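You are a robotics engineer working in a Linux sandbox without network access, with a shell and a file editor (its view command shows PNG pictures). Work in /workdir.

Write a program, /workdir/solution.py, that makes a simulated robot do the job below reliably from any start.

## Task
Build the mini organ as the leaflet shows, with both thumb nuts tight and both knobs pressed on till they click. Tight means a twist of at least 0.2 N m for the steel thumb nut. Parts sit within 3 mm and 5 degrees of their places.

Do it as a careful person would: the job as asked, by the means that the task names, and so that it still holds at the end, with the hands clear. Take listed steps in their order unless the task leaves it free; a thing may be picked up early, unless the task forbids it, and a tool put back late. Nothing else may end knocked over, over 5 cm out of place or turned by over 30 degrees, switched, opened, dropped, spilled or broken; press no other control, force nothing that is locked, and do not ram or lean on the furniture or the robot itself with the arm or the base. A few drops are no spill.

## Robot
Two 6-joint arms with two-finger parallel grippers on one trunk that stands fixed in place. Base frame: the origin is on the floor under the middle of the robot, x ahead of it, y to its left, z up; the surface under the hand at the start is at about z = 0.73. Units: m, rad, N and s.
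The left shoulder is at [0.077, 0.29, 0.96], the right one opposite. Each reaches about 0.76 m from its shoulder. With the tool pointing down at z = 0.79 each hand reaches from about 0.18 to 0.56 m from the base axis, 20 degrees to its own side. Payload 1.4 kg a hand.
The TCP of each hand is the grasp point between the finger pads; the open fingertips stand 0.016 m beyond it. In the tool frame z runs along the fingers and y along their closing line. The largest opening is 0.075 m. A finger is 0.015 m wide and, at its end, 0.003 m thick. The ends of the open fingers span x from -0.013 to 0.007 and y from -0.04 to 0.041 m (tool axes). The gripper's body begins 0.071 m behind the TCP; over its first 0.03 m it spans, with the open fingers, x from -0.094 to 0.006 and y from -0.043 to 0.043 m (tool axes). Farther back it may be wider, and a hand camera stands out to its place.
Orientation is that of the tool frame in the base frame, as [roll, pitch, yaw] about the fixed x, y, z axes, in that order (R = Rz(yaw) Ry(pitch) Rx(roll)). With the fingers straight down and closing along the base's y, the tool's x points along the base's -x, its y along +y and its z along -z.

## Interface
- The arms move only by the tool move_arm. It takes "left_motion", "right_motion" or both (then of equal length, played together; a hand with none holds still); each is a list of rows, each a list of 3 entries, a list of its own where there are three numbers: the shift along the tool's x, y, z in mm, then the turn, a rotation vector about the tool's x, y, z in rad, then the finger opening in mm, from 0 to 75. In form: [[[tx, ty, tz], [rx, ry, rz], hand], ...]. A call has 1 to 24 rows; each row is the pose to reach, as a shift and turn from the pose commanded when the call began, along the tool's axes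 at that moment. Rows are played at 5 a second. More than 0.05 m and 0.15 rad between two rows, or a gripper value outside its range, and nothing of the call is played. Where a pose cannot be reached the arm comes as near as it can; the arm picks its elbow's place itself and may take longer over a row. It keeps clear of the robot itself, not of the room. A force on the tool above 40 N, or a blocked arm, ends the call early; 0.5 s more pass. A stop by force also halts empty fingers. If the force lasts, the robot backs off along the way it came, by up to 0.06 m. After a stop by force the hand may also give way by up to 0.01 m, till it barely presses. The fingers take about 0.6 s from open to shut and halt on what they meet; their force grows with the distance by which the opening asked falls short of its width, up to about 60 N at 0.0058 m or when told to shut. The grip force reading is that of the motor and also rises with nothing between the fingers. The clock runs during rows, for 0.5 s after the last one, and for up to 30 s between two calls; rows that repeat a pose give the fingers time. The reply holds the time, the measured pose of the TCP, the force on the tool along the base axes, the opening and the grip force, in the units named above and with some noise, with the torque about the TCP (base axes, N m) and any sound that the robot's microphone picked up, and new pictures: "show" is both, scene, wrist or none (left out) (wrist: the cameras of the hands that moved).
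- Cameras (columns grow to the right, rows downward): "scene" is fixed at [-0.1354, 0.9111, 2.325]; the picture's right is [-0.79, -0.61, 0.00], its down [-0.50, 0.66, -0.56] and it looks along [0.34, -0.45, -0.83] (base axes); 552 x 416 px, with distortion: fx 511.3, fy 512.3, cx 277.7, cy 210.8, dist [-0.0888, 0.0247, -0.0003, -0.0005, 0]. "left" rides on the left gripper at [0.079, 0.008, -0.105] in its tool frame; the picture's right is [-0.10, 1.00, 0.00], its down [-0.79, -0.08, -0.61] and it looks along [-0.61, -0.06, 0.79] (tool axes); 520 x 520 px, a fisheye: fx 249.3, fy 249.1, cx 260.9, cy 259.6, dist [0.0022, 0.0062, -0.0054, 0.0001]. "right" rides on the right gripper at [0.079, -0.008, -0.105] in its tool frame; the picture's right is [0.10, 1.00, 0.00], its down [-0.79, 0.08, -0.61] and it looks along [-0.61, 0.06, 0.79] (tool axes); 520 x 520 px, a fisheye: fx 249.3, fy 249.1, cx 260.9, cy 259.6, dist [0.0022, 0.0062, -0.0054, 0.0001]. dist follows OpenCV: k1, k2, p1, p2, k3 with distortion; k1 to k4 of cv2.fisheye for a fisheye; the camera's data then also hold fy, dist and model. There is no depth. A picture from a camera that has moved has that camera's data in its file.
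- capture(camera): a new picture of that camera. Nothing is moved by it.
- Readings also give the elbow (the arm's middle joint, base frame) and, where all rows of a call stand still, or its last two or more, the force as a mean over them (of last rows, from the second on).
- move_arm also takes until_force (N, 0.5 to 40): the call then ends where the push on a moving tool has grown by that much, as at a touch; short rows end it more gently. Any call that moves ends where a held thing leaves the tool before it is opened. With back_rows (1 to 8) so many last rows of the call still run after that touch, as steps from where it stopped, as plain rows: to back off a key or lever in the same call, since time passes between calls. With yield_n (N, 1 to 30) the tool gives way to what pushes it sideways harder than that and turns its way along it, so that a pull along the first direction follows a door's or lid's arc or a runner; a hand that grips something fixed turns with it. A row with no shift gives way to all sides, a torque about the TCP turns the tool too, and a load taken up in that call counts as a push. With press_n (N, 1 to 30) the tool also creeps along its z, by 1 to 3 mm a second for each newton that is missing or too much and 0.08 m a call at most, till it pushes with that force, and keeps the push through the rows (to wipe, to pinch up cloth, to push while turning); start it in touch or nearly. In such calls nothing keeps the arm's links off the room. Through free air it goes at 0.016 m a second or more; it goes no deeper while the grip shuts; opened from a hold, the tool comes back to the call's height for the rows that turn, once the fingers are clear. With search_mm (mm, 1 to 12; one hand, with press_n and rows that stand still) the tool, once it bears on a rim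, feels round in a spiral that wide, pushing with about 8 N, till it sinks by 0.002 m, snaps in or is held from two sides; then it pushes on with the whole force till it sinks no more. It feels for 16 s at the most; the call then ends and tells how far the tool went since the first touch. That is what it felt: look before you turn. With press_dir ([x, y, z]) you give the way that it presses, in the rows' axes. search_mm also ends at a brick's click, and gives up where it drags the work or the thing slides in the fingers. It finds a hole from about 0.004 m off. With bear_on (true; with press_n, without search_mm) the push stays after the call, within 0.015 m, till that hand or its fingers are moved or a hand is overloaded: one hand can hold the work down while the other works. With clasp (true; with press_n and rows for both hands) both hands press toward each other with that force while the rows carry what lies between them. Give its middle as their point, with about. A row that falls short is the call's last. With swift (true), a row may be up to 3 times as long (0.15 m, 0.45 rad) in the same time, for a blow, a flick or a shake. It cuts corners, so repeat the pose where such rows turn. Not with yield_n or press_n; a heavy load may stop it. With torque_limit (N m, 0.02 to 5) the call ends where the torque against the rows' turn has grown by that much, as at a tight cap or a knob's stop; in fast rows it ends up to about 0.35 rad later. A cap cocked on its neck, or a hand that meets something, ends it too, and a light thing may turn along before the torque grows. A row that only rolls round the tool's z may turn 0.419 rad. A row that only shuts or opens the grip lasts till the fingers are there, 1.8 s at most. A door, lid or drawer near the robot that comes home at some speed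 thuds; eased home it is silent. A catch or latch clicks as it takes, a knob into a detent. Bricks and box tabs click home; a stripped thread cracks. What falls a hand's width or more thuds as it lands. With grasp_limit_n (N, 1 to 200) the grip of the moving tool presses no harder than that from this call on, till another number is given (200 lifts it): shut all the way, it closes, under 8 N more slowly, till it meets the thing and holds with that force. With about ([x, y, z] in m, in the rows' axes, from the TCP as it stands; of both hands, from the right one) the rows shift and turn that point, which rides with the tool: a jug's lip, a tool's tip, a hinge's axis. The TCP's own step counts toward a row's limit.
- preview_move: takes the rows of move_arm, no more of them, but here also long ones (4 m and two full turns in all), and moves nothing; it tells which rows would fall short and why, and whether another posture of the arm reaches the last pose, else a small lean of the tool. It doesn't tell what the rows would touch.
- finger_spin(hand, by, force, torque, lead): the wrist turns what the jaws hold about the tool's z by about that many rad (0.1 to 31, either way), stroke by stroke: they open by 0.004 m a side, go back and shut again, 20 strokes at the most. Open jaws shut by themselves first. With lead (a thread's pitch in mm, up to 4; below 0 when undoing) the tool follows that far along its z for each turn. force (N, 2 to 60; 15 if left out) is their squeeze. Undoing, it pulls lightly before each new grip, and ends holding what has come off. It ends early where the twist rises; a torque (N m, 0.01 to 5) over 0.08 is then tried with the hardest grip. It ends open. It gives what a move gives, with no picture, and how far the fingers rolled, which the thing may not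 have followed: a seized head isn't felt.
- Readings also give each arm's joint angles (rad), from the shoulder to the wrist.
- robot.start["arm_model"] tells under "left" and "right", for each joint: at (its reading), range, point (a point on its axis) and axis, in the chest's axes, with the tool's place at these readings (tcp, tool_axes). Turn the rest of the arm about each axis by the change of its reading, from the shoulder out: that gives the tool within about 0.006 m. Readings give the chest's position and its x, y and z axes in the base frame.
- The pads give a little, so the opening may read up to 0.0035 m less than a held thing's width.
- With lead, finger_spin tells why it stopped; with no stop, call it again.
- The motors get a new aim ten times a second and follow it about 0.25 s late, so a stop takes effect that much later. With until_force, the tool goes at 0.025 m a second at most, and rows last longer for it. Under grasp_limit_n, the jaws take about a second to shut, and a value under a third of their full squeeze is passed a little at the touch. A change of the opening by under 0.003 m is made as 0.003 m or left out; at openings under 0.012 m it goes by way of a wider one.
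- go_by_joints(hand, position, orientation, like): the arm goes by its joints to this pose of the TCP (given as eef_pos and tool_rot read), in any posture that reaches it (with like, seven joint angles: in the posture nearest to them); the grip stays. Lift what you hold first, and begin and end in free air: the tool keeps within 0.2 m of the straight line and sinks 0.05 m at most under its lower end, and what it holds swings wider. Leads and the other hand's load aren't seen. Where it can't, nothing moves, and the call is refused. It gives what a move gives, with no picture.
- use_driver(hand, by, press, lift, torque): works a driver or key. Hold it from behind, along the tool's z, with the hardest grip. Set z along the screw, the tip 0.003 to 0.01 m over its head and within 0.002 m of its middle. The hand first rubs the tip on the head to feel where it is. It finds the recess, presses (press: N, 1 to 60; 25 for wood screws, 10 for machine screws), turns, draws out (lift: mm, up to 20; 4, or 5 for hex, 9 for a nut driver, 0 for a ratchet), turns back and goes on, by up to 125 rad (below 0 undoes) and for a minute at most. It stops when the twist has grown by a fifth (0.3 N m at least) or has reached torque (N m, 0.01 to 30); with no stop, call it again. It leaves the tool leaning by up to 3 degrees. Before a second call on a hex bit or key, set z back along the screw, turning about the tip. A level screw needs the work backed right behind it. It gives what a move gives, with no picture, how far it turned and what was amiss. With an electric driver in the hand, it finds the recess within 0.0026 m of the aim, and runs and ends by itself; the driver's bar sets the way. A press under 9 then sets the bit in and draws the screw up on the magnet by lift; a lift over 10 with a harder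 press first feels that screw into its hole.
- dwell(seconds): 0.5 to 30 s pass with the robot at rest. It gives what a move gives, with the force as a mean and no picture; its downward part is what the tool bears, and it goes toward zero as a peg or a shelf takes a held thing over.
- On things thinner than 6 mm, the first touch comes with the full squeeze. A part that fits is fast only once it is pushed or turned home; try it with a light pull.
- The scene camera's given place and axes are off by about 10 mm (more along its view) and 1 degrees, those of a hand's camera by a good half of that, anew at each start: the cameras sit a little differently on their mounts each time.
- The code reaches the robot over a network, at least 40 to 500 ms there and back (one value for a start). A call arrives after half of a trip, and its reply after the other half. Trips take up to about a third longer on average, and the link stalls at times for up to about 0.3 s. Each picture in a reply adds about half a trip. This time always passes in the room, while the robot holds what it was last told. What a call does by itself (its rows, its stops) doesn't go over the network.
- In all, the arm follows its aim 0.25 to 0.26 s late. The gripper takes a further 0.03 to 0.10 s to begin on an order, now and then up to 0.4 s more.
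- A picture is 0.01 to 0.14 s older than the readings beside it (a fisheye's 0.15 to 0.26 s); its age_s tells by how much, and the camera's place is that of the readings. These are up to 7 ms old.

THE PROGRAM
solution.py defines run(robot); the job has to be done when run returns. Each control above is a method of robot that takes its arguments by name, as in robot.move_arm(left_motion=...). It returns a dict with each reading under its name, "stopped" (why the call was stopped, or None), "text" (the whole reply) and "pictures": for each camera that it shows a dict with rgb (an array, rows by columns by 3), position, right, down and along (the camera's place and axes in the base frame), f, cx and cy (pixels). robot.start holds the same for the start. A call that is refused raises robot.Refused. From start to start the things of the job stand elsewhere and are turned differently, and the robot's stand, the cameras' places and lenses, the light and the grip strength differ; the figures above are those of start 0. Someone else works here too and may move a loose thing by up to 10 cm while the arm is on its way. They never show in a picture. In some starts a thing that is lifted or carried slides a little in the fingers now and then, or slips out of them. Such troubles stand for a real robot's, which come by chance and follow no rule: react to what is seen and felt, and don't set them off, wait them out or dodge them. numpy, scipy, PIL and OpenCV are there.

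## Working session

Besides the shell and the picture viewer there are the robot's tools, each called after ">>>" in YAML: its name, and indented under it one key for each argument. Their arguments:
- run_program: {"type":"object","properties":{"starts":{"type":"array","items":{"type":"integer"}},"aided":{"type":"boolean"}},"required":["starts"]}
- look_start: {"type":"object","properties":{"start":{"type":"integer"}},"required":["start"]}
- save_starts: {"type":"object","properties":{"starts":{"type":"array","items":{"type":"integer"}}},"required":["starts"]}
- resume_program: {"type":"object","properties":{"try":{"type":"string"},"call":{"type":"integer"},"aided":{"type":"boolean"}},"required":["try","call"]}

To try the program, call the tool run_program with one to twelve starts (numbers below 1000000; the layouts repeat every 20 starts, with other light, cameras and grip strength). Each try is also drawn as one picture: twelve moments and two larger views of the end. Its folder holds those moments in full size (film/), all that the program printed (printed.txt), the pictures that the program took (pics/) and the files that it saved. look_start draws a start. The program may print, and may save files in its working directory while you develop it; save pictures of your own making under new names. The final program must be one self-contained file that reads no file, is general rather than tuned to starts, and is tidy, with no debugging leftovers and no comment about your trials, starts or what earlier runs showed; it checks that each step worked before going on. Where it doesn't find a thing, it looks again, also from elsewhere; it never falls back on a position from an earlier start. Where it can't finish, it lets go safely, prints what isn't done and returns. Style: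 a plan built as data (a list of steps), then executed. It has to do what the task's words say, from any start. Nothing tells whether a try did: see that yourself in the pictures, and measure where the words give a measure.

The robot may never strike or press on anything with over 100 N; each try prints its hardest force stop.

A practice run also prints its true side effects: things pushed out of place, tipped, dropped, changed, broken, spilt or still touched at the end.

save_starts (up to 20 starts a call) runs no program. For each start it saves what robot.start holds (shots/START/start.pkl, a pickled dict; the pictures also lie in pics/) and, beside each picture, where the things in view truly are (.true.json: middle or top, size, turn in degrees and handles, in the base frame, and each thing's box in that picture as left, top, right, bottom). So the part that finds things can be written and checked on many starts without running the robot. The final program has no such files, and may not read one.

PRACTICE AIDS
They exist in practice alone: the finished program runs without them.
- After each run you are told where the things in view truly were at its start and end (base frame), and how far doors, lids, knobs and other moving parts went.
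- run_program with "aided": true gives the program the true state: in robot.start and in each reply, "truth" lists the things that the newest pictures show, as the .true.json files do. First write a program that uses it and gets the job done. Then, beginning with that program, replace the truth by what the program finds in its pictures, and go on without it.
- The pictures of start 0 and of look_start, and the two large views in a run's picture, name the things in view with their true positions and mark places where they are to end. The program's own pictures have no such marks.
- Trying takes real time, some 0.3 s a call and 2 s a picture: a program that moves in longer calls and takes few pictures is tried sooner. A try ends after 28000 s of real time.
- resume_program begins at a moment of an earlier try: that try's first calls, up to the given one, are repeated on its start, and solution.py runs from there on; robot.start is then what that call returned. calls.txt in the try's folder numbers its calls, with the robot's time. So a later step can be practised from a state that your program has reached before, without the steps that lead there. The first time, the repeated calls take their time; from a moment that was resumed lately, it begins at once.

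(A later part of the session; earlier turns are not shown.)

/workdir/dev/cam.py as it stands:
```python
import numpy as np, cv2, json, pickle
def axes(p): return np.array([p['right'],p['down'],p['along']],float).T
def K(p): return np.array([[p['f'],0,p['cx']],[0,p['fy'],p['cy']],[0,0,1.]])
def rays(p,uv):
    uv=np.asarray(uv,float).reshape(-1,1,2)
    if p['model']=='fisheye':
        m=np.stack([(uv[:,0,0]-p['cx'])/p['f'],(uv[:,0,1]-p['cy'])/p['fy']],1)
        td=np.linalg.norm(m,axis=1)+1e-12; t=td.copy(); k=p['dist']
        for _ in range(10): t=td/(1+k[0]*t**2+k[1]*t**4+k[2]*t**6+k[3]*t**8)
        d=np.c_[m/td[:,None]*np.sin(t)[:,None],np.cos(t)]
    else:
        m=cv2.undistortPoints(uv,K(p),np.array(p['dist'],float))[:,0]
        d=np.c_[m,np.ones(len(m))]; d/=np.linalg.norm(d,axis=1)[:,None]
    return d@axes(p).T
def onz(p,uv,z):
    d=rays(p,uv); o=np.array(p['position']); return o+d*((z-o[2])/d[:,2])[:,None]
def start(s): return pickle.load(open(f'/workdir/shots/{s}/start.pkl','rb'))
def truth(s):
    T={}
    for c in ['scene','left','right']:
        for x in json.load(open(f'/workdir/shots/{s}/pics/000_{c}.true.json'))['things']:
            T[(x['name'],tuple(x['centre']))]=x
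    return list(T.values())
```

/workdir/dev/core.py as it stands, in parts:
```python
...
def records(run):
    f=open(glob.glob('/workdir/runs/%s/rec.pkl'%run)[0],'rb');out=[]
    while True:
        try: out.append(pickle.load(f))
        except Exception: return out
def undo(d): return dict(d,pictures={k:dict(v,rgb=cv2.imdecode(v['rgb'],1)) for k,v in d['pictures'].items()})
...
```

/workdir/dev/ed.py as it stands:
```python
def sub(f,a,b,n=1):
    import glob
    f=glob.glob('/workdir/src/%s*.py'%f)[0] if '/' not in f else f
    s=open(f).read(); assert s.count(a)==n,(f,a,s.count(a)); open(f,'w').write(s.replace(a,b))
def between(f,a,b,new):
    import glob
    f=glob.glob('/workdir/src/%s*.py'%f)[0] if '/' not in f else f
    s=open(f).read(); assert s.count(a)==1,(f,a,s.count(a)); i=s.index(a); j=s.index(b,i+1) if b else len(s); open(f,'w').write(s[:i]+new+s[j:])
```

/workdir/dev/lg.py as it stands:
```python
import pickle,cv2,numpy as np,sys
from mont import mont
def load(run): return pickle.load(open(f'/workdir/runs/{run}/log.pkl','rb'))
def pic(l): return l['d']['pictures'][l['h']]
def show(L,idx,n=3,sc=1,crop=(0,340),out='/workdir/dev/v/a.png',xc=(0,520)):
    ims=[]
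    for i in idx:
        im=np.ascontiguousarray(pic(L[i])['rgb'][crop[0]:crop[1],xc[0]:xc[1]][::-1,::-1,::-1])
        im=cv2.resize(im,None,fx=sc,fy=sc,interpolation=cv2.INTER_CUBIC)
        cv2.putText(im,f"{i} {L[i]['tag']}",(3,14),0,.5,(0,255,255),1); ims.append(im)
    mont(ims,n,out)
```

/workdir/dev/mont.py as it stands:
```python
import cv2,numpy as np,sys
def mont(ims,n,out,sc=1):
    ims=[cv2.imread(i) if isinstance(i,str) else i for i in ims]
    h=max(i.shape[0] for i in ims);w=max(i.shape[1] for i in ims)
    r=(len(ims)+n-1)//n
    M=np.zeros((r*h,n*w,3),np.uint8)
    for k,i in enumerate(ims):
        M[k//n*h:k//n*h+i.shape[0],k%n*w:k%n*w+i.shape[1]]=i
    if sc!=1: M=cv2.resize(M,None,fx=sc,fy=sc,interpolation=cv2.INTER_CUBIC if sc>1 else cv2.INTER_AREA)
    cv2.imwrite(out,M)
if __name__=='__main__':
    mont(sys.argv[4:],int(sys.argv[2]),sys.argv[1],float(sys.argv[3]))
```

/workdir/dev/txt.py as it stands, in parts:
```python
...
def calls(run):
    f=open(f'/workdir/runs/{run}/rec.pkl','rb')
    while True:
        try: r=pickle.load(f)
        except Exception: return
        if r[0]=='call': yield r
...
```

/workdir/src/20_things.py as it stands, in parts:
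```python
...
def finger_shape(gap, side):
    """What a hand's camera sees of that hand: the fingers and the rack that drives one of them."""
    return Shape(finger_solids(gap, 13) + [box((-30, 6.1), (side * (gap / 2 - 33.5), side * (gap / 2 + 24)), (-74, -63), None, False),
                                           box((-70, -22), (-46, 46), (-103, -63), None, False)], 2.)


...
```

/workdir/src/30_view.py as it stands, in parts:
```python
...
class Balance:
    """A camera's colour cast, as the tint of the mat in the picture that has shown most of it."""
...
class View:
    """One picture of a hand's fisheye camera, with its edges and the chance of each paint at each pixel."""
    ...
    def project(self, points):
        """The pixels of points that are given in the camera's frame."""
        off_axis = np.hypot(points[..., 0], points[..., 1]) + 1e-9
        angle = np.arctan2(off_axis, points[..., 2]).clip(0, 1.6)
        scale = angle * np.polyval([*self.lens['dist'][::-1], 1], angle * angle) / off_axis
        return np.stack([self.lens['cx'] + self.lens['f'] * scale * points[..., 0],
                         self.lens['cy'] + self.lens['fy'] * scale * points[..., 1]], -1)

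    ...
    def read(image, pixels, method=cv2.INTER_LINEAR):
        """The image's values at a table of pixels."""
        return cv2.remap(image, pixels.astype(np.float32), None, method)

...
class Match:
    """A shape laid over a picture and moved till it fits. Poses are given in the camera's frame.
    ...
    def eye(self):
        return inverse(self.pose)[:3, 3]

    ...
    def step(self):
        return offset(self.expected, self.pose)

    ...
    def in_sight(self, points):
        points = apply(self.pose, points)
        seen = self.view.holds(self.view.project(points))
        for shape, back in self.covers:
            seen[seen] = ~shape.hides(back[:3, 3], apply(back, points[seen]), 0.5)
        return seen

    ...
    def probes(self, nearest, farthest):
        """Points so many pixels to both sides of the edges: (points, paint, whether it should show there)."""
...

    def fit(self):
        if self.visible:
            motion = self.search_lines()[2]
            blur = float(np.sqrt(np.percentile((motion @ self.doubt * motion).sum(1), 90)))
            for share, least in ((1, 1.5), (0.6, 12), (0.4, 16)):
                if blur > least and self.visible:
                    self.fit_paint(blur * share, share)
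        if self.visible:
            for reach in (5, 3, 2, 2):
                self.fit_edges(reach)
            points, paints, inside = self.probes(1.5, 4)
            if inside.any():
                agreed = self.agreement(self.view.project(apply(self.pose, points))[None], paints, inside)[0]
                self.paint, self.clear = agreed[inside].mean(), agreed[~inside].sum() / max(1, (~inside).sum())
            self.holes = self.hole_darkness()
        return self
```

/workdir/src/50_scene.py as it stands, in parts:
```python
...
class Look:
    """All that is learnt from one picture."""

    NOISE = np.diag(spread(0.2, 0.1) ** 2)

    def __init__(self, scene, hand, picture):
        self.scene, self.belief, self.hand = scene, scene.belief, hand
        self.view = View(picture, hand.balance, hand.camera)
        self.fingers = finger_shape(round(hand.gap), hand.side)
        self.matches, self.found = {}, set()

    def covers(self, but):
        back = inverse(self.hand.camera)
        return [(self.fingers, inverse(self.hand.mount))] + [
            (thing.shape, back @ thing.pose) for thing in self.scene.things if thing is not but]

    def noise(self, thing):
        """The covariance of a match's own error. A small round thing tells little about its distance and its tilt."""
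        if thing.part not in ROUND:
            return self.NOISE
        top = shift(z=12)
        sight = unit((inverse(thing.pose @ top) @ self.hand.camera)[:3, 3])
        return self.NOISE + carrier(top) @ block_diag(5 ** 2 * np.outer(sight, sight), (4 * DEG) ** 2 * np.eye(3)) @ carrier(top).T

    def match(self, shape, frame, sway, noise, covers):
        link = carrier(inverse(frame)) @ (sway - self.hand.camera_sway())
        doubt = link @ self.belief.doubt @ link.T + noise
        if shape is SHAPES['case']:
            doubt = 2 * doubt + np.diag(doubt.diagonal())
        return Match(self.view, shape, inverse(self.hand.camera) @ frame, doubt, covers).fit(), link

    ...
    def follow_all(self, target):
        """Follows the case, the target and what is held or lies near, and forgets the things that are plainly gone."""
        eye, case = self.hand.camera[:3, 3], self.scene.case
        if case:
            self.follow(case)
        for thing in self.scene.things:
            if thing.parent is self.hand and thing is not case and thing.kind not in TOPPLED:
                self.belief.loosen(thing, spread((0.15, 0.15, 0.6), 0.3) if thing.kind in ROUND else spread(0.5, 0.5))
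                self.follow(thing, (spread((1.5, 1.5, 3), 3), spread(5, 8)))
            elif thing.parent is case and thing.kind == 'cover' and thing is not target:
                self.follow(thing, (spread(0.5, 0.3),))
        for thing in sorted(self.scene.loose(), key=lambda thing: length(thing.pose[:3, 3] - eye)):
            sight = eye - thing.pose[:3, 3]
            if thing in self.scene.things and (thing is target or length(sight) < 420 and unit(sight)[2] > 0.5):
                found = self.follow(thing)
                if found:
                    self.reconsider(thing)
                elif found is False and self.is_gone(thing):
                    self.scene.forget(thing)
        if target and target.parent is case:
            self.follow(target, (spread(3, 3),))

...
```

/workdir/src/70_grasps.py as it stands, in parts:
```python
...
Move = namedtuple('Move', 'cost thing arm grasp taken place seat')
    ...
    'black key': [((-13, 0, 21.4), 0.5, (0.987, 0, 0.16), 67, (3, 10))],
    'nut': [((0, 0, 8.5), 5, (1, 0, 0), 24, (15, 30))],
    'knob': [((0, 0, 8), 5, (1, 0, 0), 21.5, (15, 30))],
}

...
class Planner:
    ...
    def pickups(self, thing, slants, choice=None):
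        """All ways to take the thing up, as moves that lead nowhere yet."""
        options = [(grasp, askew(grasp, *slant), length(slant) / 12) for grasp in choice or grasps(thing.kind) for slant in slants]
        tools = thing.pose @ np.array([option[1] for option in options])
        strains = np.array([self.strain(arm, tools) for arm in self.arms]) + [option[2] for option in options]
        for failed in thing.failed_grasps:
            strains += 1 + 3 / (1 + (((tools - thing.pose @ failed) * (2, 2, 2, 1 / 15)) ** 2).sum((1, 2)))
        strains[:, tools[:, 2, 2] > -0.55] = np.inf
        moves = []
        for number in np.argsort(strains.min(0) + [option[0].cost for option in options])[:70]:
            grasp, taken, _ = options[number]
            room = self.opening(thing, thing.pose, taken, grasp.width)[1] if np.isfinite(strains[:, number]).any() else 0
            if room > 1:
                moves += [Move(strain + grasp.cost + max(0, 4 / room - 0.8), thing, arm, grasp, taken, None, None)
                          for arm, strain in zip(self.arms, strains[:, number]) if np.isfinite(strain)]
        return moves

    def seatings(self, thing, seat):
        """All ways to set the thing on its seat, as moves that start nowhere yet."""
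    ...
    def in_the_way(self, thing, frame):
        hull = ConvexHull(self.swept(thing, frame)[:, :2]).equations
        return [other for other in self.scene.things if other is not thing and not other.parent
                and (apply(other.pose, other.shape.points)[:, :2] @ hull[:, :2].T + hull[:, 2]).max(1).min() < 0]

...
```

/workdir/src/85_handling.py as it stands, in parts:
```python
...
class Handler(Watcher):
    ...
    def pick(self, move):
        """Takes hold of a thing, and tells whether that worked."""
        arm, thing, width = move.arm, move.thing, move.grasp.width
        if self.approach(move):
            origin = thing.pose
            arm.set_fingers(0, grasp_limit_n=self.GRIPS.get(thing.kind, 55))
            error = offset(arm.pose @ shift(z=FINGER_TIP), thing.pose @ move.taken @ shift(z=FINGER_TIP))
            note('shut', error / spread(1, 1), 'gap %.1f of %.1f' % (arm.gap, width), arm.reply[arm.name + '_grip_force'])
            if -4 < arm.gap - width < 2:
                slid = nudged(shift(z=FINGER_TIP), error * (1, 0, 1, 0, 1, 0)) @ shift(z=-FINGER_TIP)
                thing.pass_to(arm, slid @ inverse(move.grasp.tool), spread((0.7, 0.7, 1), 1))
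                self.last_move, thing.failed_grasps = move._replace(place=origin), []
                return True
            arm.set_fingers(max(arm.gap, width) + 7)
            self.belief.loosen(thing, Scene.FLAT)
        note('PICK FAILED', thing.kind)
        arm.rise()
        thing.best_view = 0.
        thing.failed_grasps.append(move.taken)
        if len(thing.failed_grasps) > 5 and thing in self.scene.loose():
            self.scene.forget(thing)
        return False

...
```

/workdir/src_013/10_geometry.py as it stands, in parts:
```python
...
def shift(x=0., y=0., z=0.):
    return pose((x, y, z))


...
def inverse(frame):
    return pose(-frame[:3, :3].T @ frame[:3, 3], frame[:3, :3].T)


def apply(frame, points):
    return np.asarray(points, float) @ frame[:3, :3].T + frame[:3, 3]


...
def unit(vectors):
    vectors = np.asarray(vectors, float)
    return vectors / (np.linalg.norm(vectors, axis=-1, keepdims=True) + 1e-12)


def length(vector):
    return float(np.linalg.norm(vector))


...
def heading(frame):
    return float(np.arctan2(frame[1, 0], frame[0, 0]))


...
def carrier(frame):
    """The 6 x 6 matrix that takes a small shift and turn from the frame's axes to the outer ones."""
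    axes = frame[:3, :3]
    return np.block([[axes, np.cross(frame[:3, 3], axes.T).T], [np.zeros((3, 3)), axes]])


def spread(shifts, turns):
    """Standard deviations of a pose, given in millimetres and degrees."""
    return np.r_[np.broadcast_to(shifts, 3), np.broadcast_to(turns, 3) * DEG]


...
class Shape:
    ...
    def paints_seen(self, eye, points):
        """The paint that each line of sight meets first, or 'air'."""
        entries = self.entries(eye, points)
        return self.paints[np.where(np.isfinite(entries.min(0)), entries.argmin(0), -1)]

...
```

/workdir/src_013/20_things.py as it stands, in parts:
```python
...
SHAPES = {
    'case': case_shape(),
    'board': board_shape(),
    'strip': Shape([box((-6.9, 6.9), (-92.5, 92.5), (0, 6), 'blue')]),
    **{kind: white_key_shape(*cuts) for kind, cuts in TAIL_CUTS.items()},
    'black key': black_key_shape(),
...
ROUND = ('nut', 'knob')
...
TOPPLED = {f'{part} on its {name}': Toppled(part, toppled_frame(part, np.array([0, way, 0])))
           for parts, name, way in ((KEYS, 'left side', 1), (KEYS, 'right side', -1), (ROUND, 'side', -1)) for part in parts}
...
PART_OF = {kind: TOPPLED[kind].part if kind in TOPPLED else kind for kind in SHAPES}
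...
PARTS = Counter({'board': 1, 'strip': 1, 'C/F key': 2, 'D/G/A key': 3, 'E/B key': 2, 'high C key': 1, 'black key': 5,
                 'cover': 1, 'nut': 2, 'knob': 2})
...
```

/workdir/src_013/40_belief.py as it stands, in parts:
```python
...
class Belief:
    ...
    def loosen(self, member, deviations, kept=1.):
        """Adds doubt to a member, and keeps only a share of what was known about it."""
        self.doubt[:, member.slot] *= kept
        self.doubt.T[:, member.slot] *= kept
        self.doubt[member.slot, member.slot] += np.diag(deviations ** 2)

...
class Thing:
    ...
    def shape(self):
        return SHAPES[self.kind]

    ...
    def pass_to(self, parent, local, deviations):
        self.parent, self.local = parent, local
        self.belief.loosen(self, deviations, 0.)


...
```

```bash
cd /workdir/dev; cat mock2.py; cat h1v.py; cat h1.py; cat ed.py; cat rec.py; cat n.sh
```

```text
"""whole plan without pictures: mock2.py run.start ..."""
from mock import *
import core, time, io, contextlib, traceback
for arg in sys.argv[1:]:
    r,w=world('w/%s.pkl'%arg if os.path.exists('w/%s.pkl'%arg) else sorted(glob.glob('/workdir/runs/%s/snap*'%arg.replace('.','_start')))[0]);w.scene.surveyed=True;w.scene.last_loss=None
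    t0=time.process_time();log=io.StringIO();times=[]
    with contextlib.redirect_stdout(log):
        plan=make_plan()[1:]
        try:
            while plan and attempt(r,w,plan[0]): plan.pop(0);times.append(int(r.t))
        except Exception: print(traceback.format_exc());sys.stderr.write(traceback.format_exc())
    open('/tmp/mock_%s.txt'%arg,'w').write(log.getvalue())
    print(arg,'left',len(plan),plan and plan[0].name,'calls',r.n,'t %.0f'%r.t,'cpu %.0f'%(time.process_time()-t0),'picks',log.getvalue().count('shut'),[l for l in log.getvalue().split('\n') if l.startswith('Trouble')][:2],flush=True)
def frozen(w,m,L,k): pass
def mk(init,proc,lat,rotn,along=8,wide=0):
    def f(w,m,L,k):
        t=m.thing
        if not L: t.pass_to(t.parent,t.local,init);return
        w.belief.loosen(t,proc)
        top=shift(z=12);s=unit((inverse(t.pose@top)@L.hand.camera)[:3,3])
        N=L.NOISE+carrier(top)@block_diag(along**2*np.outer(s,s)+lat**2*np.eye(3),(rotn*DEG)**2*np.eye(3))@carrier(top).T
        match,link=L.match(t.shape,t.pose,t.sway(),N if wide else L.NOISE,L.covers(t))
        if L.believable(t.kind,match,True): w.belief.learn(link,match,N)
        elif wide: print('lost',k,np.array([match.edges,match.paint,match.surprise,match.shown]))
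    return f
I=spread((.4,.4,1),(.3,.3,.7));P=spread((0,0,.3),0)
VARIANTS=dict(frozen=frozen,e=mk(I,P,.7,1.2,15),w=mk(I,P,.7,2,8,1),w2=mk(I,P,.7,4,5,1),w3=mk(I,spread((.1,.1,.4),.1),0,4,5,1))
"""variants of the in-hand filter: misfit when the thing is on its pins"""
from core import *
import core,io,contextlib,copy
cv2.setNumThreads(1)
KINDS=os.environ.get('KINDS','black key').split(',')
exec(open(os.environ.get('VAR','h1v.py')).read())
def job(name):
    calls=Replay(name.replace('.','_start')).calls;out=[]
    for p in pickle.load(open('picks/%s.pkl'%name,'rb')):
        if not p['end'] or not any(k in p['kind'] for k in KINDS): continue
        views={};res={}
        for vn,f in VARIANTS.items():
            w,move=pickle.loads(p['state']);a=move.arm;t=move.thing;k=0;f(w,move,None,-1)
            for c in calls[p['n']+1:p['end']+1]:
                if a.name+'_motion' not in c[3]: continue
                d=c[4];a.take_readings(d)
                if not d['pictures']: continue
                if c[1] not in views: views[c[1]]=View(undo(d)['pictures'][a.name],a.balance,a.camera)
                L=Look.__new__(Look);L.scene,L.belief,L.hand,L.view=w.scene,w.belief,a,views[c[1]];L.fingers=finger_shape(round(a.gap),a.side);L.matches,L.found={},set()
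                L.follow(w.scene.case);f(w,move,L,k);k+=1
                for o in w.scene.things:
                    if o.kind=='cover' and o.parent is w.scene.case: L.follow(o,(spread(.5,.3),))
            m=w.misfit(move);res[vn]=np.r_[m[0,0],m[0,1],m[-1,1],m[:,2].mean(),k]
        out.append((name,p['n'],p['kind'],res))
    return out
if __name__=='__main__':
    import multiprocessing as mp
    O=sum(mp.Pool(2,maxtasksperchild=1).map(job,[f[6:-4] for f in sorted(glob.glob('picks/*.pkl'))],1),[])
    pickle.dump(O,open('/tmp/h1.pkl','wb'))
    for kind in sorted({o[2] if o[2] not in WHITE_KEYS else 'white' for o in O}):
        S=[o for o in O if o[2]==kind or kind=='white' and o[2] in WHITE_KEYS];print(kind,len(S))
        for vn in VARIANTS:
            A=np.array([o[3][vn] for o in S])[:,:4];md=np.median(A,0);print('  %-14s'%vn,'median',md,'mad',np.median(abs(A-md),0)*1.48,'rms',np.sqrt((A**2).mean(0)),'p90',np.percentile(abs(A),90,axis=0))
    if os.environ.get('ALL'):
        for o in O: print(o[0],o[1],*[o[3][v][:4].round(1) for v in list(VARIANTS)[:4]],o[3][list(VARIANTS)[0]][4])
def sub(f,a,b,n=1):
    import glob
    f=glob.glob('/workdir/src/%s*.py'%f)[0] if '/' not in f else f
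    s=open(f).read(); assert s.count(a)==n,(f,a,s.count(a)); open(f,'w').write(s.replace(a,b))
def between(f,a,b,new):
    import glob
    f=glob.glob('/workdir/src/%s*.py'%f)[0] if '/' not in f else f
    s=open(f).read(); assert s.count(a)==1,(f,a,s.count(a)); i=s.index(a); j=s.index(b,i+1) if b else len(s); open(f,'w').write(s[:i]+new+s[j:])

# ================= development recorder
import os as _os, pickle as _pk, time as _time, traceback as _tb
np.set_printoptions(precision=1, suppress=True, linewidth=200)
cv2.setNumThreads(1)
try:
    import ctypes as _ct
        for _n in ('scipy_openblas_set_num_threads64_', 'scipy_openblas_set_num_threads', 'openblas_set_num_threads'):
            if hasattr(_ct.CDLL(_l), _n): getattr(_ct.CDLL(_l), _n)(1)
except Exception: pass
class Rec:
    me = None
    def __init__(s, robot):
        s.r, s.start, s.Refused, s.n, s.t, s.picn = robot, robot.start, robot.Refused, 0, robot.start.get('t', 0), {'left': 0, 'right': 0}
        s.f = open('rec.pkl', 'wb'); s.txt = open('notes.txt', 'w'); Rec.me = s; s.put('start', {}, robot.start)
    def put(s, name, kw, d):
        d = dict(d); pics = d.get('pictures') or {}
        for k in pics: s.picn[k] = s.n
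        d['pictures'] = {k: dict(v, rgb=cv2.imencode('.png', v['rgb'])[1]) for k, v in pics.items()}
        s.t = d.get('t', s.t); _pk.dump(('call', s.n, name, kw, d), s.f); s.f.flush()
        if d.get('stopped') or 'as far as' in d.get('text', ''): note('STOP', name, d.get('stopped'), d['text'][:200].replace('\n', ' | '))
        for line in d.get('text', '').split('\n'):
            if 'heard' in line: note('SOUND', line[:150])
    def __getattr__(s, name):
        if name.startswith('__'): raise AttributeError(name)
        def call(**kw):
            d = getattr(s.r, name)(**kw); s.n += 1; s.put(name, kw, d); return d
        return call
def note(*a):
    if Rec.me: print('%3d %5.0f' % (Rec.me.n, Rec.me.t), *a, file=Rec.me.txt, flush=True)
    else: print(*a)
class _P(_pk.Pickler):
    def persistent_id(s, o):
        if o is Rec.me and o is not None: return ('robot',)
        if isinstance(o, type) and globals().get(o.__name__) is o: return ('cls', o.__name__)
def unsnap(path, robot):
    class U(_pk.Unpickler):
        def persistent_load(s, p): return robot if p[0] == 'robot' else globals()[p[1]]
    return U(open(path, 'rb')).load()
def snap(w, extra=None):
    with open('snap_%04d.pkl' % Rec.me.n, 'wb') as f: _P(f).dump((w, extra))
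_look = Watcher.look
def _look2(self, arm, *a, **k):
    t0 = _time.process_time(); before = list(self.scene.things); look = _look(self, arm, *a, **k)
    ms = [dict(kind=t.kind, parent=getattr(t.parent, 'kind', t.parent and 'hand'), ok=look.believable(t.kind, m), pose=m.pose, step=m.step, uv=m.search_lines()[0] if len(m.index) else [], hits=getattr(m, 'hits', []),
               sc=[m.edges, m.paint, m.clear, m.holes, m.shown, m.surprise]) for t, m in look.matches.items()]
    if before != self.scene.things: note('things +', [t.kind for t in self.scene.things if t not in before], '-', [t.kind for t in before if t not in self.scene.things])
    if Rec.me: _pk.dump(('look', Rec.me.picn[arm.name], arm.name, ms, dict(camera=arm.camera, tool=arm.pose, gap=arm.gap, errors=arm.errors.copy(), things=[(t.kind, t.pose, getattr(t.parent, 'kind', t.parent and 'hand')) for t in self.scene.things], cpu=_time.process_time() - t0)), Rec.me.f)
    return look
Watcher.look = _look2
START = int((_os.getcwd().split('start') + ['0'])[1].split('_')[0] or 0)
_run = run
def run(robot):
    r = Rec(robot)
    try: experiment(r)
    except Exception: note(_tb.format_exc()); print(_tb.format_exc()[-400:])
    note('end cpu', _time.process_time()); r.f.close(); print('calls', r.n, 't', r.t, 'cpu %.0f' % _time.process_time())
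#!/bin/bash
# usage: n.sh run from to
awk -v a=${2:-0} -v b=${3:-99999} '($1+0>=a && $1+0<=b) || $1+0==0' /workdir/runs/$1/notes.txt | sed 's/  */ /g; s/\[ /[/g; s/ \]/]/g; s/| .*_eef_pos.*//; s/-0\. /0 /g; s/\. / /g; s/True/T/g; s/False/F/g; s/\(\.[0-9]\)[0-9]\{4,\}/\1/g' | cut -c1-${W:-190}
```

```bash
cd /workdir/dev; cat core.py; cat mock.py; cat mk.py; ls w; ls
```

```text
import os
os.environ.setdefault('OPENBLAS_NUM_THREADS','1')
import glob,time,sys,pickle
for _f in sorted(glob.glob('/workdir/'+os.environ.get('SRC','src')+'/[0-9]*.py')): exec(compile(open(_f).read(),_f,'exec'))
from lg import load,pic,show
from mont import mont
import cam
np.set_printoptions(precision=2,suppress=True,linewidth=200)
def draw(picture,matches,sc=2,crop=(0,360),xc=(0,520),label='',gamma=.75):
    im=cv2.resize(np.ascontiguousarray((255*(picture['rgb'][...,::-1]/255.)**gamma).astype(np.uint8)),None,fx=sc,fy=sc,interpolation=cv2.INTER_CUBIC)
    for m in matches:
        if not len(m.index): continue
        uv=m.search_lines()[0]; hits=getattr(m,'hits',np.zeros(len(uv)))
        for q,hh in zip(uv,hits):
            cv2.circle(im,tuple(np.round(((q+.5)*sc-.5)*8).astype(int)),7,(0,255,0) if hh>.5 else (255,0,255),-1,cv2.LINE_AA,3)
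    im=np.ascontiguousarray(im[int(crop[0]*sc):int(crop[1]*sc),int(xc[0]*sc):int(xc[1]*sc)][::-1,::-1]); cv2.putText(im,label,(3,14),0,.5,(0,255,255),1)
    return im
PC=dict(mat=(60,110,60),table=(120,190,220),brown=(30,60,110),orange=(0,140,255),felt=(160,60,200),red=(0,0,255),green=(0,255,0),blue=(255,120,0),white=(255,255,255),steel=(255,255,0),black=(90,0,90))
def classes(v,crop=(0,360)):
    im=sum(v.chances[k][...,None]*np.array(c) for k,c in PC.items()).clip(0,255).astype(np.uint8)
    return np.ascontiguousarray(im[crop[0]:crop[1]][::-1,::-1])
def records(run):
    f=open(glob.glob('/workdir/runs/%s/rec.pkl'%run)[0],'rb');out=[]
    while True:
        try: out.append(pickle.load(f))
        except Exception: return out
def undo(d): return dict(d,pictures={k:dict(v,rgb=cv2.imdecode(v['rgb'],1)) for k,v in d['pictures'].items()})
class Replay:
    class Refused(Exception): pass
    def __init__(s,run,n=0):
        s.calls=[r for r in records(run) if r[0]=='call'];s.start=undo(s.calls[0][4]);s.n=n
    def __getattr__(s,name):
        def call(**kw):
            s.n+=1;return undo(s.calls[s.n][4])
        return call
def note(*a): print(*a)
def topmap(sc,s=None,k=2.):
    im=np.full((int(620/k),int(1150/k),3),255,np.uint8);o=sc.case.pose[:3,3] if sc.case else np.array([400,0,0])
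    P=lambda p:np.round(np.c_[(575-p[:,1]+o[1])/k,(320-p[:,0]+o[0])/k]).astype(np.int32)
    cv2.polylines(im,[P(apply(sc.mat.frame,[(a*sc.mat.half[0],b*sc.mat.half[1],0) for a,b in((1,1),(1,-1),(-1,-1),(-1,1))]))],True,(0,120,0))
    for t in sc.things:
        for so in t.shape.solids:
            col={'white':(180,180,180),'hole':(0,0,255),None:(100,100,100),'grey':(255,255,0),'black':(0,0,0)}.get(so.paint) or PC[so.paint]
            cv2.fillConvexPoly(im,cv2.convexHull(P(apply(t.pose,so.corners))),col)
        if lean(t.pose)>.06: cv2.putText(im,'%d'%(lean(t.pose)/DEG),tuple(P(t.pose[None,:3,3])[0].tolist()),0,.4,(255,0,255))
    for c in (aligned_truth(sc,s) if s is not None else []): cv2.circle(im,tuple(P(c['f'][None,:3,3])[0].tolist()),3,(255,0,0),1)
    cv2.putText(im,str(s),(4,14),0,.5,(0,0,0));return im
def aligned_truth(sc,s):
    T=cam.truth(s%20)
    for t in T: t['f']=flat(*np.array(t['centre'])*1000,(t['yaw']+90)*DEG)
    c=[t for t in T if 'case' in t['name']][0];A=flat(*sc.case.pose[:2,3],769,heading(sc.case.pose))@inverse(c['f'])
    for t in T: t['f']=A@t['f']
    return T
"""smoke test without pictures: mock.py run snap"""
from core import *
import types
exec(open('rec.py').read().split('class _P')[1].join(['import pickle as _pk\nclass _P','']).split('def snap')[0])
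np.set_printoptions(precision=1,suppress=True,linewidth=200)
class Mock:
    class Refused(Exception): pass
    def __init__(s): s.t=0;s.n=0;s.turned=0
    def attach(s,w): s.w=w;s.d=dict(w.arms[0].reply);s.cmd={a.name:a.command for a in w.arms}
    def capture(s,camera): return dict(pictures={camera:None})
    def move_arm(s,**kw):
        h='left' if 'left_motion' in kw else 'right';a=s.w.arms[h=='right'];rows=kw[h+'_motion'];assert 1<=len(rows)<=24,len(rows)
        P=[s.cmd[h]]+[nudged(s.cmd[h],np.r_[r[0],r[1]]) for r in rows];k=3 if kw.get('swift') else 1
        for p,q in zip(P,P[1:]): o=offset(p,q);assert length(o[:3])<=50*k and length(o[3:])<=.15*k,(o,kw.keys())
        assert 0<=rows[-1][2]<=75
        s.cmd[h]=c=P[-1];j=a.chain.solve(c)[0];s.t+=.2*len(rows)+1;s.n+=1;gap=rows[-1][2]
        fr=sys._getframe()
        while fr and 'move' not in fr.f_locals: fr=fr.f_back
        if gap==0: gap=fr.f_locals['move'].grasp.width-1 if fr else 23
        if kw.get('torque_limit'): s.turned+=1
        if gap>60: s.turned=0
        s.d=dict(s.d,stopped=None,text='',pictures={h:None} if kw.get('show') else {},t=s.t,heard='snap' if s.n%2 else '',**{h+'_eef_pos':c[:3,3]/1000,h+'_tool_rot':Rotation.from_matrix(c[:3,:3]).as_euler('xyz'),h+'_finger_gap':gap/1000,h+'_joint angles':np.insert(j,2,0),h+'_wrist_torque':[0,0,.6*(s.turned>1)]})
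        return s.d
def _look(self,arm,target=None,search=False):
    arm.picture()
    if target and target.kind=='nut' and target.parent is self.scene.case: target.local=shift(z=-.4)@target.local
    return types.SimpleNamespace(found=set(self.scene.things),matches={})
Watcher.look=_look;Arm.yielding=lambda *a:np.zeros(6)
def world(path):
    r=Mock();w=unsnap(path,r);w=w[0] if isinstance(w,tuple) else w
    for a in w.arms: a.robot=r
    [w.scene.forget(t) for t in w.scene.loose() if hasattr(t,'seen_from') and not t.sure and w.scene.surplus(t.part)>0]
    r.attach(w);w.last_move=None
    for a in w.arms: a.sounds='';a.usable=(a.chain.limits+(0.02,-0.02)).T
    w.scene.surveyed=True;w.scene.last_loss=None
    for t in w.scene.things: t.failed_grasps=[];t.seen_from=[np.zeros(3),np.ones(3)*99]
    return r,w
if __name__=='__main__':
    r,w=world(sorted(glob.glob('/workdir/runs/%s/snap*'%sys.argv[1].replace('.','_start')))[0]);START=int(sys.argv[3])
    exec(open(sys.argv[2]).read());import core;[setattr(core,k,v) for k,v in list(globals().items()) if k.isupper()];snap=lambda *a:0;w.survey=lambda:0;Builder=lambda r:w
    experiment(r);print('done',r.n,r.t)
"""mk.py run:upto ... : replay the survey, save w/<run>.pkl"""
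from core import *
cv2.setNumThreads(1)
def job(a):
    name,upto=a.split(':');R=Replay(name.replace('.','_start'));w=Builder(R);sc=w.scene
    for c in R.calls[1:int(upto)+1]:
        d=undo(c[4]);a=w.arms['right_motion' in c[3]];a.take_reply(d);a.command=a.reading
        if not d['pictures'] or not a.reply['pictures']: continue
        sc.surveyed=c[1]>15;w.look(a,search=bool(sc.case))
    for a in w.arms: a.robot=None;a.reply=dict(d,pictures={})
    pickle.dump(w,open('w/%s.pkl'%name,'wb'))
    return name+' '+''.join(str(sum(t.part==k for t in sc.things)) for k in PARTS)+str([(t.kind,t.pose[:2,3].round().tolist(),t.sure) for t in sc.things if t.kind in TOPPLED or not t.sure])
if __name__=='__main__':
    import multiprocessing as mp
    print('\n'.join(mp.Pool(2).map(job,sys.argv[1:],1)))
0.pkl
011.19.pkl
011.8.pkl
012.18.pkl
012.6.pkl
012.9.pkl
1.pkl
10.pkl
11.pkl
12.pkl
14.pkl
15.pkl
18.pkl
19.pkl
2.pkl
3.pkl
8.pkl
ba0.py
build.sh
c1.py
c2.py
c3.py
c4.py
c5.py
c6.py
cal.pkl
cal0.py
cal1.py
cal2.py
cal3.py
cam.py
col.py
core.py
dims.py
e1.py
e20.py
e21.py
ed.py
edit1.py
edit2.py
exlib.py
f1.py
f2.py
f3.py
f4.py
f5.py
f6.py
fing.py
fing2.py
fitcase.py
fitcase2.py
h1.py
h1v.py
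lg.py
m3.py
m4.py
mk.py
mock.py
mock2.py
mont.py
n.sh
nut.py
p1.py
p2.py
picks
picks.py
poses11.pkl
poses11b.pkl
rec.py
slim.py
t1.py
t10.py
t11.py
t12.py
t13.py
t14.py
t15.py
t2.py
t20.py
t3.py
t4.py
t5.py
t6.py
t7.py
t8.py
t9.py
txt.py
v
v.py
w
w.py
x1.py
x2.py
x3.py
x4.py
x5.py
```

```bash
cd /workdir/dev; W=150 ./n.sh 013_start49 0 40; grep -n "nut" ../runs/013_start49/notes.txt | head -20; python v.py -s 1.3 -n 3 013.49:15,16,17,18,19,20
```

```text
 0 0 STEP find the parts
 2 6 things + ['case'] - []
 3 10 things + ['C/F key', 'D/G/A key', 'D/G/A key', 'strip', 'board', 'black key', 'black key', 'black key'] - []
 4 15 things + ['C/F key', 'E/B key', 'D/G/A key'] - []
 5 21 things + ['knob', 'nut'] - []
 6 26 things + ['high C key', 'E/B key'] - []
 7 30 things + ['nut'] - []
 8 35 things + [] - ['nut']
 10 44 things + ['cover', 'black key'] - []
 12 52 things + ['black key', 'black key', 'knob'] - ['black key']
 15 66 search [511 479 738.] ['nut']
 17 73 things + ['nut on its side'] - []
 17 73 verify nut on its side [578.2 239.1]
 18 78 STEP draw the case within reach
 18 78 handy [359.7 68.5] from [399.7 68.5]
 20 86 pick case T moved [0 -0.1 0 0 0 0.] miss [-0.7 0.9 -1.2]
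 22 89 pick case T moved [0 -0.1 0 0 0 0.] miss [-0.7 -0.4 -0.9]
 24 92 shut [0.2 0.5 1.1 0.2 0.1 0.4] gap 5.8 of 6.0 56.4
 25 95 pulled [1 -0.5 0.3] [-0.2 -0.7 0.3] [6.7, -3.2, -0.1]
 29 104 case at [362.8 65.7 737.7] -1.1
 29 104 STEP lay the board in
 29 104 PLAN ('board', [368.0, -177.0], 'right', 'cost 1.4', [0.0, 0.0, 10.0], 'pitch 30', F)
 31 113 pick board T moved [-0.2 0.1 0 0 0 -0.] miss [-0.9 0.4 -1.1]
 33 116 pick board T moved [-0.3 0.1 0.1 0 0 -0.] miss [-0.4 0.7 -0.2]
 35 120 shut [0.6 0.1 -0.7 -0.3 0.1 -0.3] gap 22.9 of 23.8 33.9
 37 126 carry TT [-0.7 -0.2 1.1 0.2 1.2 0.3] at [-0.2 -1 37.2 0.2 1.2 -0.]
 38 128 carry TT [-0.8 -0.2 1.1 0.2 1.2 0.3] at [-0.1 -2 9 -0.1 0.2 -0.1]
 39 130 carry TT [-0.8 -0.2 1.2 0.2 1.2 0.4] at [0.7 1.3 10.5 0 -0.2 0.1]
 40 131 carry TT [-0.7 -0.2 1.1 0.3 1.2 0.4] at [-1.1 -0.9 7.4 -0.1 0.1 0.2]
5:  5    21 things + ['knob', 'nut'] - []
7:  7    30 things + ['nut'] - []
8:  8    35 things + [] - ['nut']
11: 15    66 search [511. 479. 738.] ['nut']
12: 17    73 things + ['nut on its side'] - []
13: 17    73 verify nut on its side [578.2 239.1]
271:316   829 things + ['nut on its side'] - []
272:316   829 verify nut on its side [236.2 523.8]
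353:405  1139 STEP screw the left thumb nut tight
354:405  1139 PLAN ('nut', [239.0, 415.0], 'left', 'cost 0.0', [0.0, 0.0, 4.0], 'pitch 0', False)
355:408  1151 pick nut True moved [ 0.  -0.   0.   0.  -0.  -0.1] miss [1.  1.  0.9]
356:409  1154 pick nut True moved [ 0.  -0.1  0.   0.  -0.   0.1] miss [-0.7 -0.  -1.2]
395:456  1292 STEP screw the right thumb nut tight
396:456  1292 PLAN ('nut on its side', [237.0, 524.0], 'left', 'cost 3.8', [-0.0, 1.0, 7.0], 'pitch -15', [288.0, 328.0])
397:457  1300 pick nut on its side True moved [-0.  -0.1 -0.  -0.   0.   0. ] miss [-1.4  1.4  1.6]
398:458  1302 pick nut on its side True moved [-0. -0. -0. -0.  0.  0.] miss [-0.1  0.2  0.1]
401:467  1324 PLAN ('nut', [287.0, 330.0], 'left', 'cost 0.0', [0.0, 0.0, 4.0], 'pitch 0', False)
402:469  1332 pick nut True moved [-0.1 -0.2 -0.1 -0.  -0.  -0.4] miss [ 0.  -0.3 -0. ]
403:470  1335 pick nut True moved [-0.2 -0.1 -0.1 -0.  -0.  -0.2] miss [-1.1  0.   0.1]
468:565  1604 things + [] - ['nut on its side']
013.49 15 [('case', None, '0.79 0.80 0.97 0.50 1.00 1.10')]
013.49 17 []
013.49 17 []
013.49 18 [('case', None, '0.87 0.84 1.00 0.50 0.49 0.80')]
013.49 20 [('case', None, '0.79 0.86 0.96 0.50 0.91 0.96')]
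013.49 20 [('case', None, '0.79 0.86 0.96 0.50 0.91 0.96')]
```

View /workdir/dev/v/a.png

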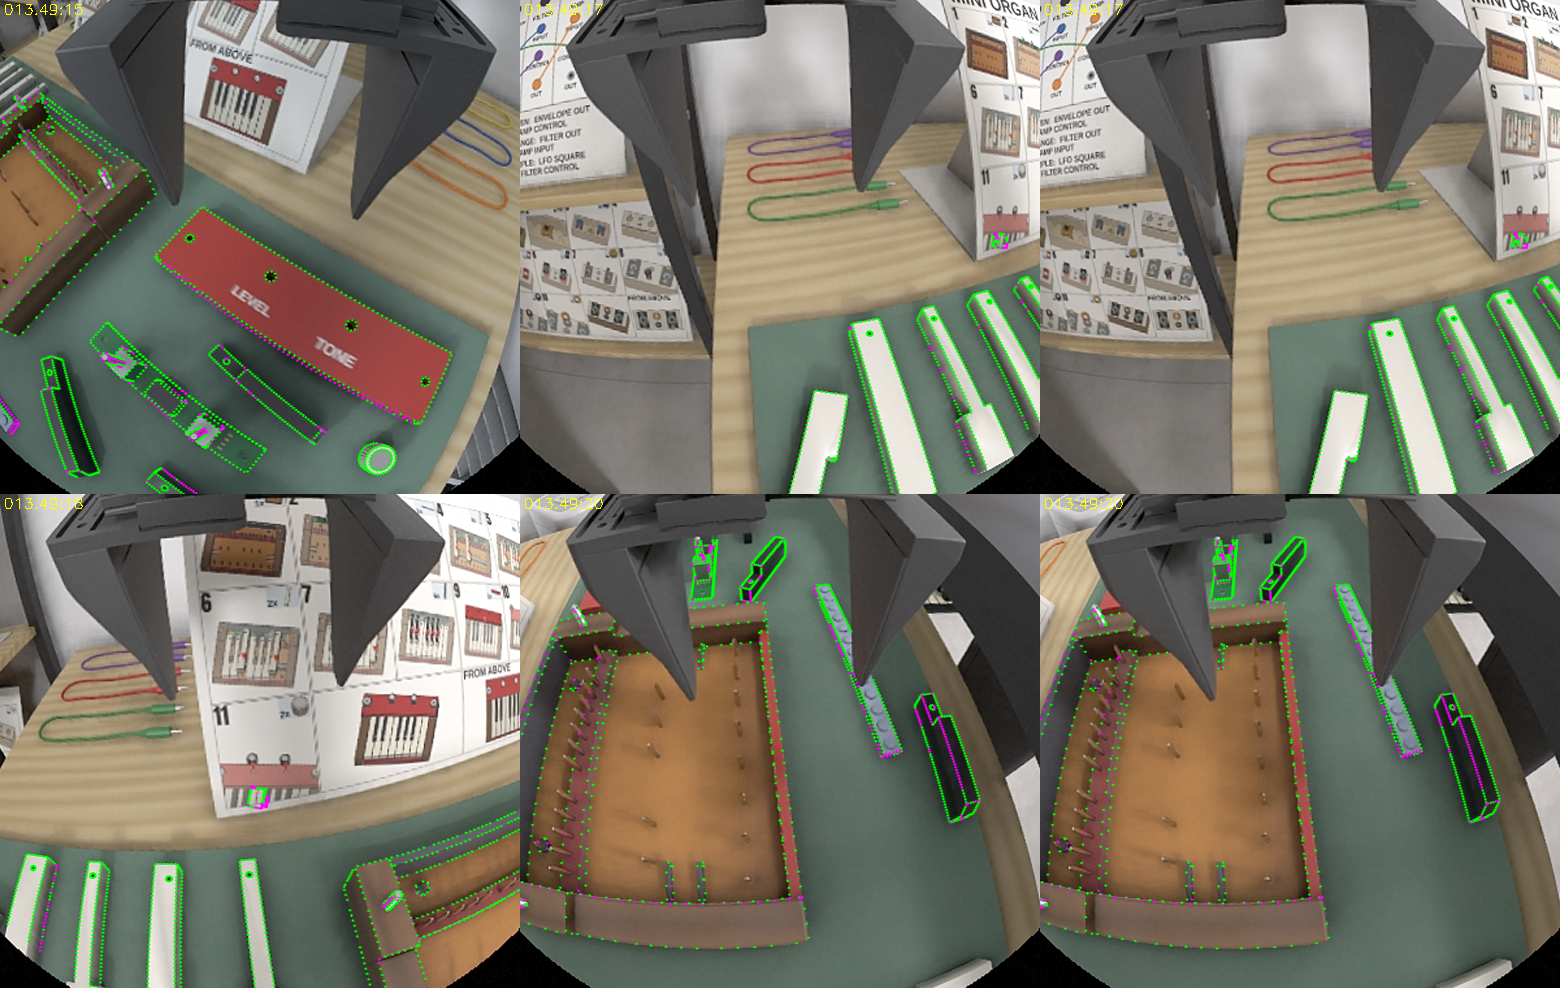

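```bash
cd /workdir/dev; cat > e22.py <<'EOF'
from ed import *
# (a)
sub('70',"""            if room > 1:
                moves += [Move(strain + grasp.cost + max(0, 4 / room - 0.8), thing, arm, grasp, taken, None, None)
""","""            if room > 1:
                straightened = taken @ inverse(grasp.tool)
                hit = self.in_the_way(thing, thing.pose @ straightened) if abs(heading(straightened)) > 0.1 else []
                cost = grasp.cost + max(0, 4 / room - 0.8) + 1.5 * len(hit) + 3 * (self.scene.case in hit)
                moves += [Move(cost + strain, thing, arm, grasp, taken, None, None)
""")
# (b)
between('50','    def noise(self, thing):','    def match(self',
'''    def noise(self, thing):
        """The covariance of a match's own error. Small round things, and dark ones in the dark fingers, are hard to place."""
        if thing.part not in ROUND and (thing.kind, thing.parent) != ('black key', self.hand):
            return self.NOISE
        along, across, tilt = (5, 0, 4) if thing.part in ROUND else (8, 0.7, 2)
        top = shift(z=12)
        sight = np.r_[along * unit((inverse(thing.pose @ top) @ self.hand.camera)[:3, 3]), 0, 0, 0]
        return self.NOISE + carrier(top) @ (np.outer(sight, sight) + np.diag(spread(across, tilt) ** 2)) @ carrier(top).T

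''')
sub('50',"""    NOISE = np.diag(spread(0.2, 0.1) ** 2)
""","""    NOISE = np.diag(spread(0.2, 0.1) ** 2)
    # How far a held thing may creep in the fingers from one picture to the next.
    CREEP = {**dict.fromkeys(PARTS, spread((0.35, 0.35, 0.5), 0.5)), **dict.fromkeys(ROUND, spread((0.15, 0.15, 0.6), 0.3)),
             'black key': spread((0.05, 0.05, 0.3), 0.05)}
""")
sub('50',"""            if thing.parent is self.hand and thing is not case and thing.kind not in TOPPLED:
                self.belief.loosen(thing, spread((0.15, 0.15, 0.6), 0.3) if thing.kind in ROUND else spread(0.5, 0.5))
""","""            if thing.parent is self.hand and thing.kind in PARTS:
                self.belief.loosen(thing, self.CREEP[thing.kind])
""")
sub('85',"thing.pass_to(arm, slid @ inverse(move.grasp.tool), spread((0.7, 0.7, 1), 1))",
"""doubt = spread((0.4, 0.4, 1), (0.3, 0.3, 0.7)) if thing.kind == 'black key' else spread((0.7, 0.7, 1), 1)
                thing.pass_to(arm, slid @ inverse(move.grasp.tool), doubt)""")
# (d)
sub('30',"    def fit(self):\n",'''    def chance_at(self, paint, points):
        return self.view.read(self.view.chances[paint], self.view.project(apply(self.pose, points))[None])[0]

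    def ground(self):
        """How much of what shows around the shape is mat or table."""
        points, _, inside = self.probes(4, 10)
        return (self.chance_at('ground', points) * ~inside).sum() / max(1, (~inside).sum())

    def slide(self):
        """The shift along its length at which a shape covers its paint best, which its long edges cannot tell."""
        body, reach = self.shape.solids[0], 70
        axis, half = np.eye(3)[self.shape.high.argmax()], round(self.shape.radius) + 15 + reach
        points = body.corners.mean(0) * (1 - axis) + np.outer(range(-half, half + 1), axis)
        expected, seen = self.shape.paints_seen(self.eye, points) == body.paint, self.in_sight(points)
        chance = self.chance_at(body.paint, points)
        level = np.percentile(np.r_[0.5, chance[expected & seen]], 75)
        gains = np.correlate((chance / (level + 0.01) - 0.5).clip(-0.5, 0.5) * seen, expected[reach:-reach], 'valid')
        gains -= gains[reach] + 0.15 * abs(np.arange(-reach, reach + 1))
        return axis * (gains.argmax() - reach) * (gains.max() > 2)

    def fit(self):
''')
# (e)
sub('70',"""    'nut': [((0, 0, 8.5), 5, (1, 0, 0), 24, (15, 30))],
    'knob': [((0, 0, 8), 5, (1, 0, 0), 21.5, (15, 30))],
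""","""    'nut': [((0, 0, 8.5), 5, (1, 0, 0), 24, (15, 30)), ((0, 0, 7), 5, (0, 0, 1), 14, ())],
    'knob': [((0, 0, 8), 5, (1, 0, 0), 21.5, (15, 30)), ((0, 0, 7.9), 5, (0, 0, 1), 15.8, ())],
""")
EOF
python e22.py; cat > t21.py <<'EOF'
"""lengthwise slides and ground shares over all recorded looks"""
from core import *
import types
cv2.setNumThreads(1)
def job(name):
    R=records(name.replace('.','_start'));calls={r[1]:r for r in R if r[0]=='call'};bal={'left':Balance(),'right':Balance()};out=[];n=0;G=[]
    for r in R:
        if r[0]!='look' or r[2] not in calls[r[1]][4]['pictures']: continue
        ms=[m for m in r[3] if m['parent'] is None and m['ok'] and m['kind']!='case']
        if not ms: continue
        st=r[4];v=View(undo(calls[r[1]][4])['pictures'][r[2]],bal[r[2]],st['camera']);back=inverse(st['camera'])
        for m in ms:
            W=st['camera']@m['pose']
            cov=[(finger_shape(round(st['gap']),1 if r[2]=='left' else -1),back@st['tool'])]+[(SHAPES[k],back@p) for k,p,_ in st['things'] if length((p-W)[:3,3])>8]
            M=Match(v,SHAPES[m['kind']],m['pose'],np.eye(6),cov)
            if not M.visible: continue
            if W[2,3]<735: G.append((name,r[1],m['kind'],W[:2,3].round().tolist(),round(float(M.ground()),2)))
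            if PART_OF[m['kind']] in ROUND: continue
            s=M.slide();n+=1
            if s.any():
                D=np.diag(spread((3,1,.3),(.3,.3,1))**2)[np.ix_(*[[0,1,2,3,4,5] if s[0] else [1,0,2,3,4,5]]*2)]
                A=Match(v,SHAPES[m['kind']],m['pose'],D/9,cov).fit();B=Match(v,SHAPES[m['kind']],m['pose']@shift(*s),D,cov).fit()
                out.append('%s:%d %s %s slide %d shown %.2f score %.2f -> %.2f step %.1f %s'%(name,r[1],m['kind'],W[:2,3].round(),s.sum(),M.shown,A.score,B.score,(B.step[:3]+s).sum(),'***'*int(B.score>A.score)))
    return name,n,out,G
if __name__=='__main__':
    import multiprocessing as mp
    for name,n,out,G in mp.Pool(2).imap(job,sys.argv[1:]):
        print(name,n,len(out));print('\n'.join(out[:int(os.environ.get('N',12))]))
        d={}
        for g in G: d.setdefault((g[2],round(g[3][0]/20)*20,round(g[3][1]/20)*20),[]).append(g[4])
        for k,x in d.items(): print('   off',k,x[:10])
EOF
time python t21.py 013.50 013.58 013.49 013.42
```

```text
013.50 456 33
013.50:12 black key [ 474. -348.] slide 14 shown 0.74 score 1.32 -> 1.82 step 13.8 ***
013.50:13 black key [ 475. -347.] slide 13 shown 1.00 score 1.29 -> 1.76 step 13.7 ***
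013.50:14 black key [ 472. -347.] slide 11 shown 0.87 score 1.20 -> 1.58 step 9.6 ***
013.50:29 black key [ 475. -346.] slide 13 shown 1.00 score 1.41 -> 1.88 step 13.7 ***
013.50:34 black key [ 475. -347.] slide 13 shown 1.00 score 1.21 -> 1.69 step 13.3 ***
013.50:37 black key [ 475. -347.] slide 13 shown 1.00 score 1.29 -> 1.80 step 13.4 ***
013.50:46 black key [ 475. -347.] slide 13 shown 1.00 score 1.22 -> 1.90 step 13.8 ***
013.50:47 black key [ 475. -347.] slide 13 shown 1.00 score 1.24 -> 1.90 step 13.8 ***
013.50:48 black key [ 475. -347.] slide 9 shown 0.51 score 1.15 -> 1.81 step 13.6 ***
013.50:62 black key [ 475. -347.] slide 13 shown 1.00 score 1.25 -> 1.93 step 14.1 ***
013.50:64 black key [ 475. -347.] slide 8 shown 0.47 score 1.43 -> 1.61 step 10.3 ***
013.50:76 E/B key [342. 422.] slide -41 shown 0.68 score 1.50 -> 1.16 step -37.7 
   off ('E/B key', 340, 420) [0.4, 0.51, 0.34, 0.39]
   off ('knob', 440, -240) [0.83]
   off ('nut', 440, 280) [0.87]
   off ('nut on its side', 440, 240) [0.89, 0.85, 0.68]
   off ('nut on its side', 420, 240) [0.88, 0.89]
013.58 475 28
013.58:19 black key [536. 547.] slide -41 shown 0.89 score 1.19 -> 1.39 step -39.9 ***
013.58:34 board [ 503. -172.] slide 3 shown 0.94 score 1.67 -> 1.70 step 0.2 ***
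013.58:39 black key [536. 547.] slide -25 shown 0.88 score 1.39 -> 1.35 step -25.0 
013.58:42 black key [536. 547.] slide -31 shown 0.92 score 1.34 -> 1.38 step -30.8 ***
013.58:83 strip [401.   5.] slide -49 shown 0.81 score 1.68 -> 1.99 step -47.7 ***
013.58:85 strip [401.   5.] slide -47 shown 1.00 score 1.61 -> 2.02 step -47.0 ***
013.58:86 strip [400.   5.] slide -47 shown 1.00 score 1.57 -> 1.95 step -47.0 ***
013.58:129 strip [375.  79.] slide -48 shown 0.80 score 1.77 -> 2.02 step -47.6 ***
013.58:130 strip [375.  80.] slide -48 shown 1.00 score 1.59 -> 2.03 step -47.9 ***
013.58:131 strip [375.  80.] slide -49 shown 1.00 score 1.52 -> 1.94 step -47.7 ***
013.58:171 strip [378.  75.] slide -49 shown 1.00 score 1.58 -> 2.03 step -48.3 ***
013.58:172 strip [378.  75.] slide -49 shown 1.00 score 1.57 -> 2.02 step -48.2 ***
   off ('nut', 660, 440) [0.63]
   off ('D/G/A key on its left side', 420, 540) [0.81, 0.51, 0.65, 0.66, 0.48, 0.36, 0.36]
   off ('black key', 540, 540) [0.85, 0.46, 0.66, 0.69]
   off ('nut', 440, 420) [0.88]
   off ('knob', 420, -180) [0.88]
   off ('knob', 440, -180) [0.84, 0.89]
   off ('black key', 560, 540) [0.79]
   off ('black key', 580, 560) [0.49, 0.78, 0.81]
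   off ('black key', 660, 540) [0.7]
   off ('black key', 660, 560) [0.84, 0.67, 0.81, 0.68, 0.68, 0.89]
   off ('nut on its side', 460, 140) [0.73, 0.79]
   off ('nut on its side', 460, 120) [0.69, 0.87]
013.49 473 2
013.49:3 black key [ 314. -218.] slide 51 shown 0.94 score 1.37 -> 1.42 step 54.4 ***
013.49:113 black key [ 318. -254.] slide -16 shown 1.00 score 1.69 -> 1.29 step -14.9 
   off ('nut', 580, 200) [0.41]
   off ('nut on its side', 580, 240) [0.13, 0.12, 0.18, 0.12, 0.11, 0.11, 0.05, 0.11, 0.1, 0.1]
   off ('nut on its side', 560, 240) [0.03]
   off ('nut on its side', 240, 520) [0.78, 0.9, 0.83, 0.48, 0.48, 0.82, 0.49, 0.5]
013.42 430 2
013.42:17 black key [701. 489.] slide -15 shown 0.82 score 1.50 -> 1.43 step -14.4 
013.42:221 black key [ 363. -403.] slide 9 shown 1.00 score 1.84 -> 1.84 step 0.3 ***
   off ('nut', 360, 380) [0.92]
   off ('knob', 520, 460) [0.6, 0.85, 0.94]
   off ('nut', 400, 460) [0.67, 0.81, 0.73, 0.76, 0.76, 0.72, 0.34, 0.43, 0.43, 0.59]
   off ('black key', 700, 480) [0.69]
   off ('nut', 520, 480) [0.82]
real	0m45.975s
user	1m24.952s
sys	0m1.394s
```

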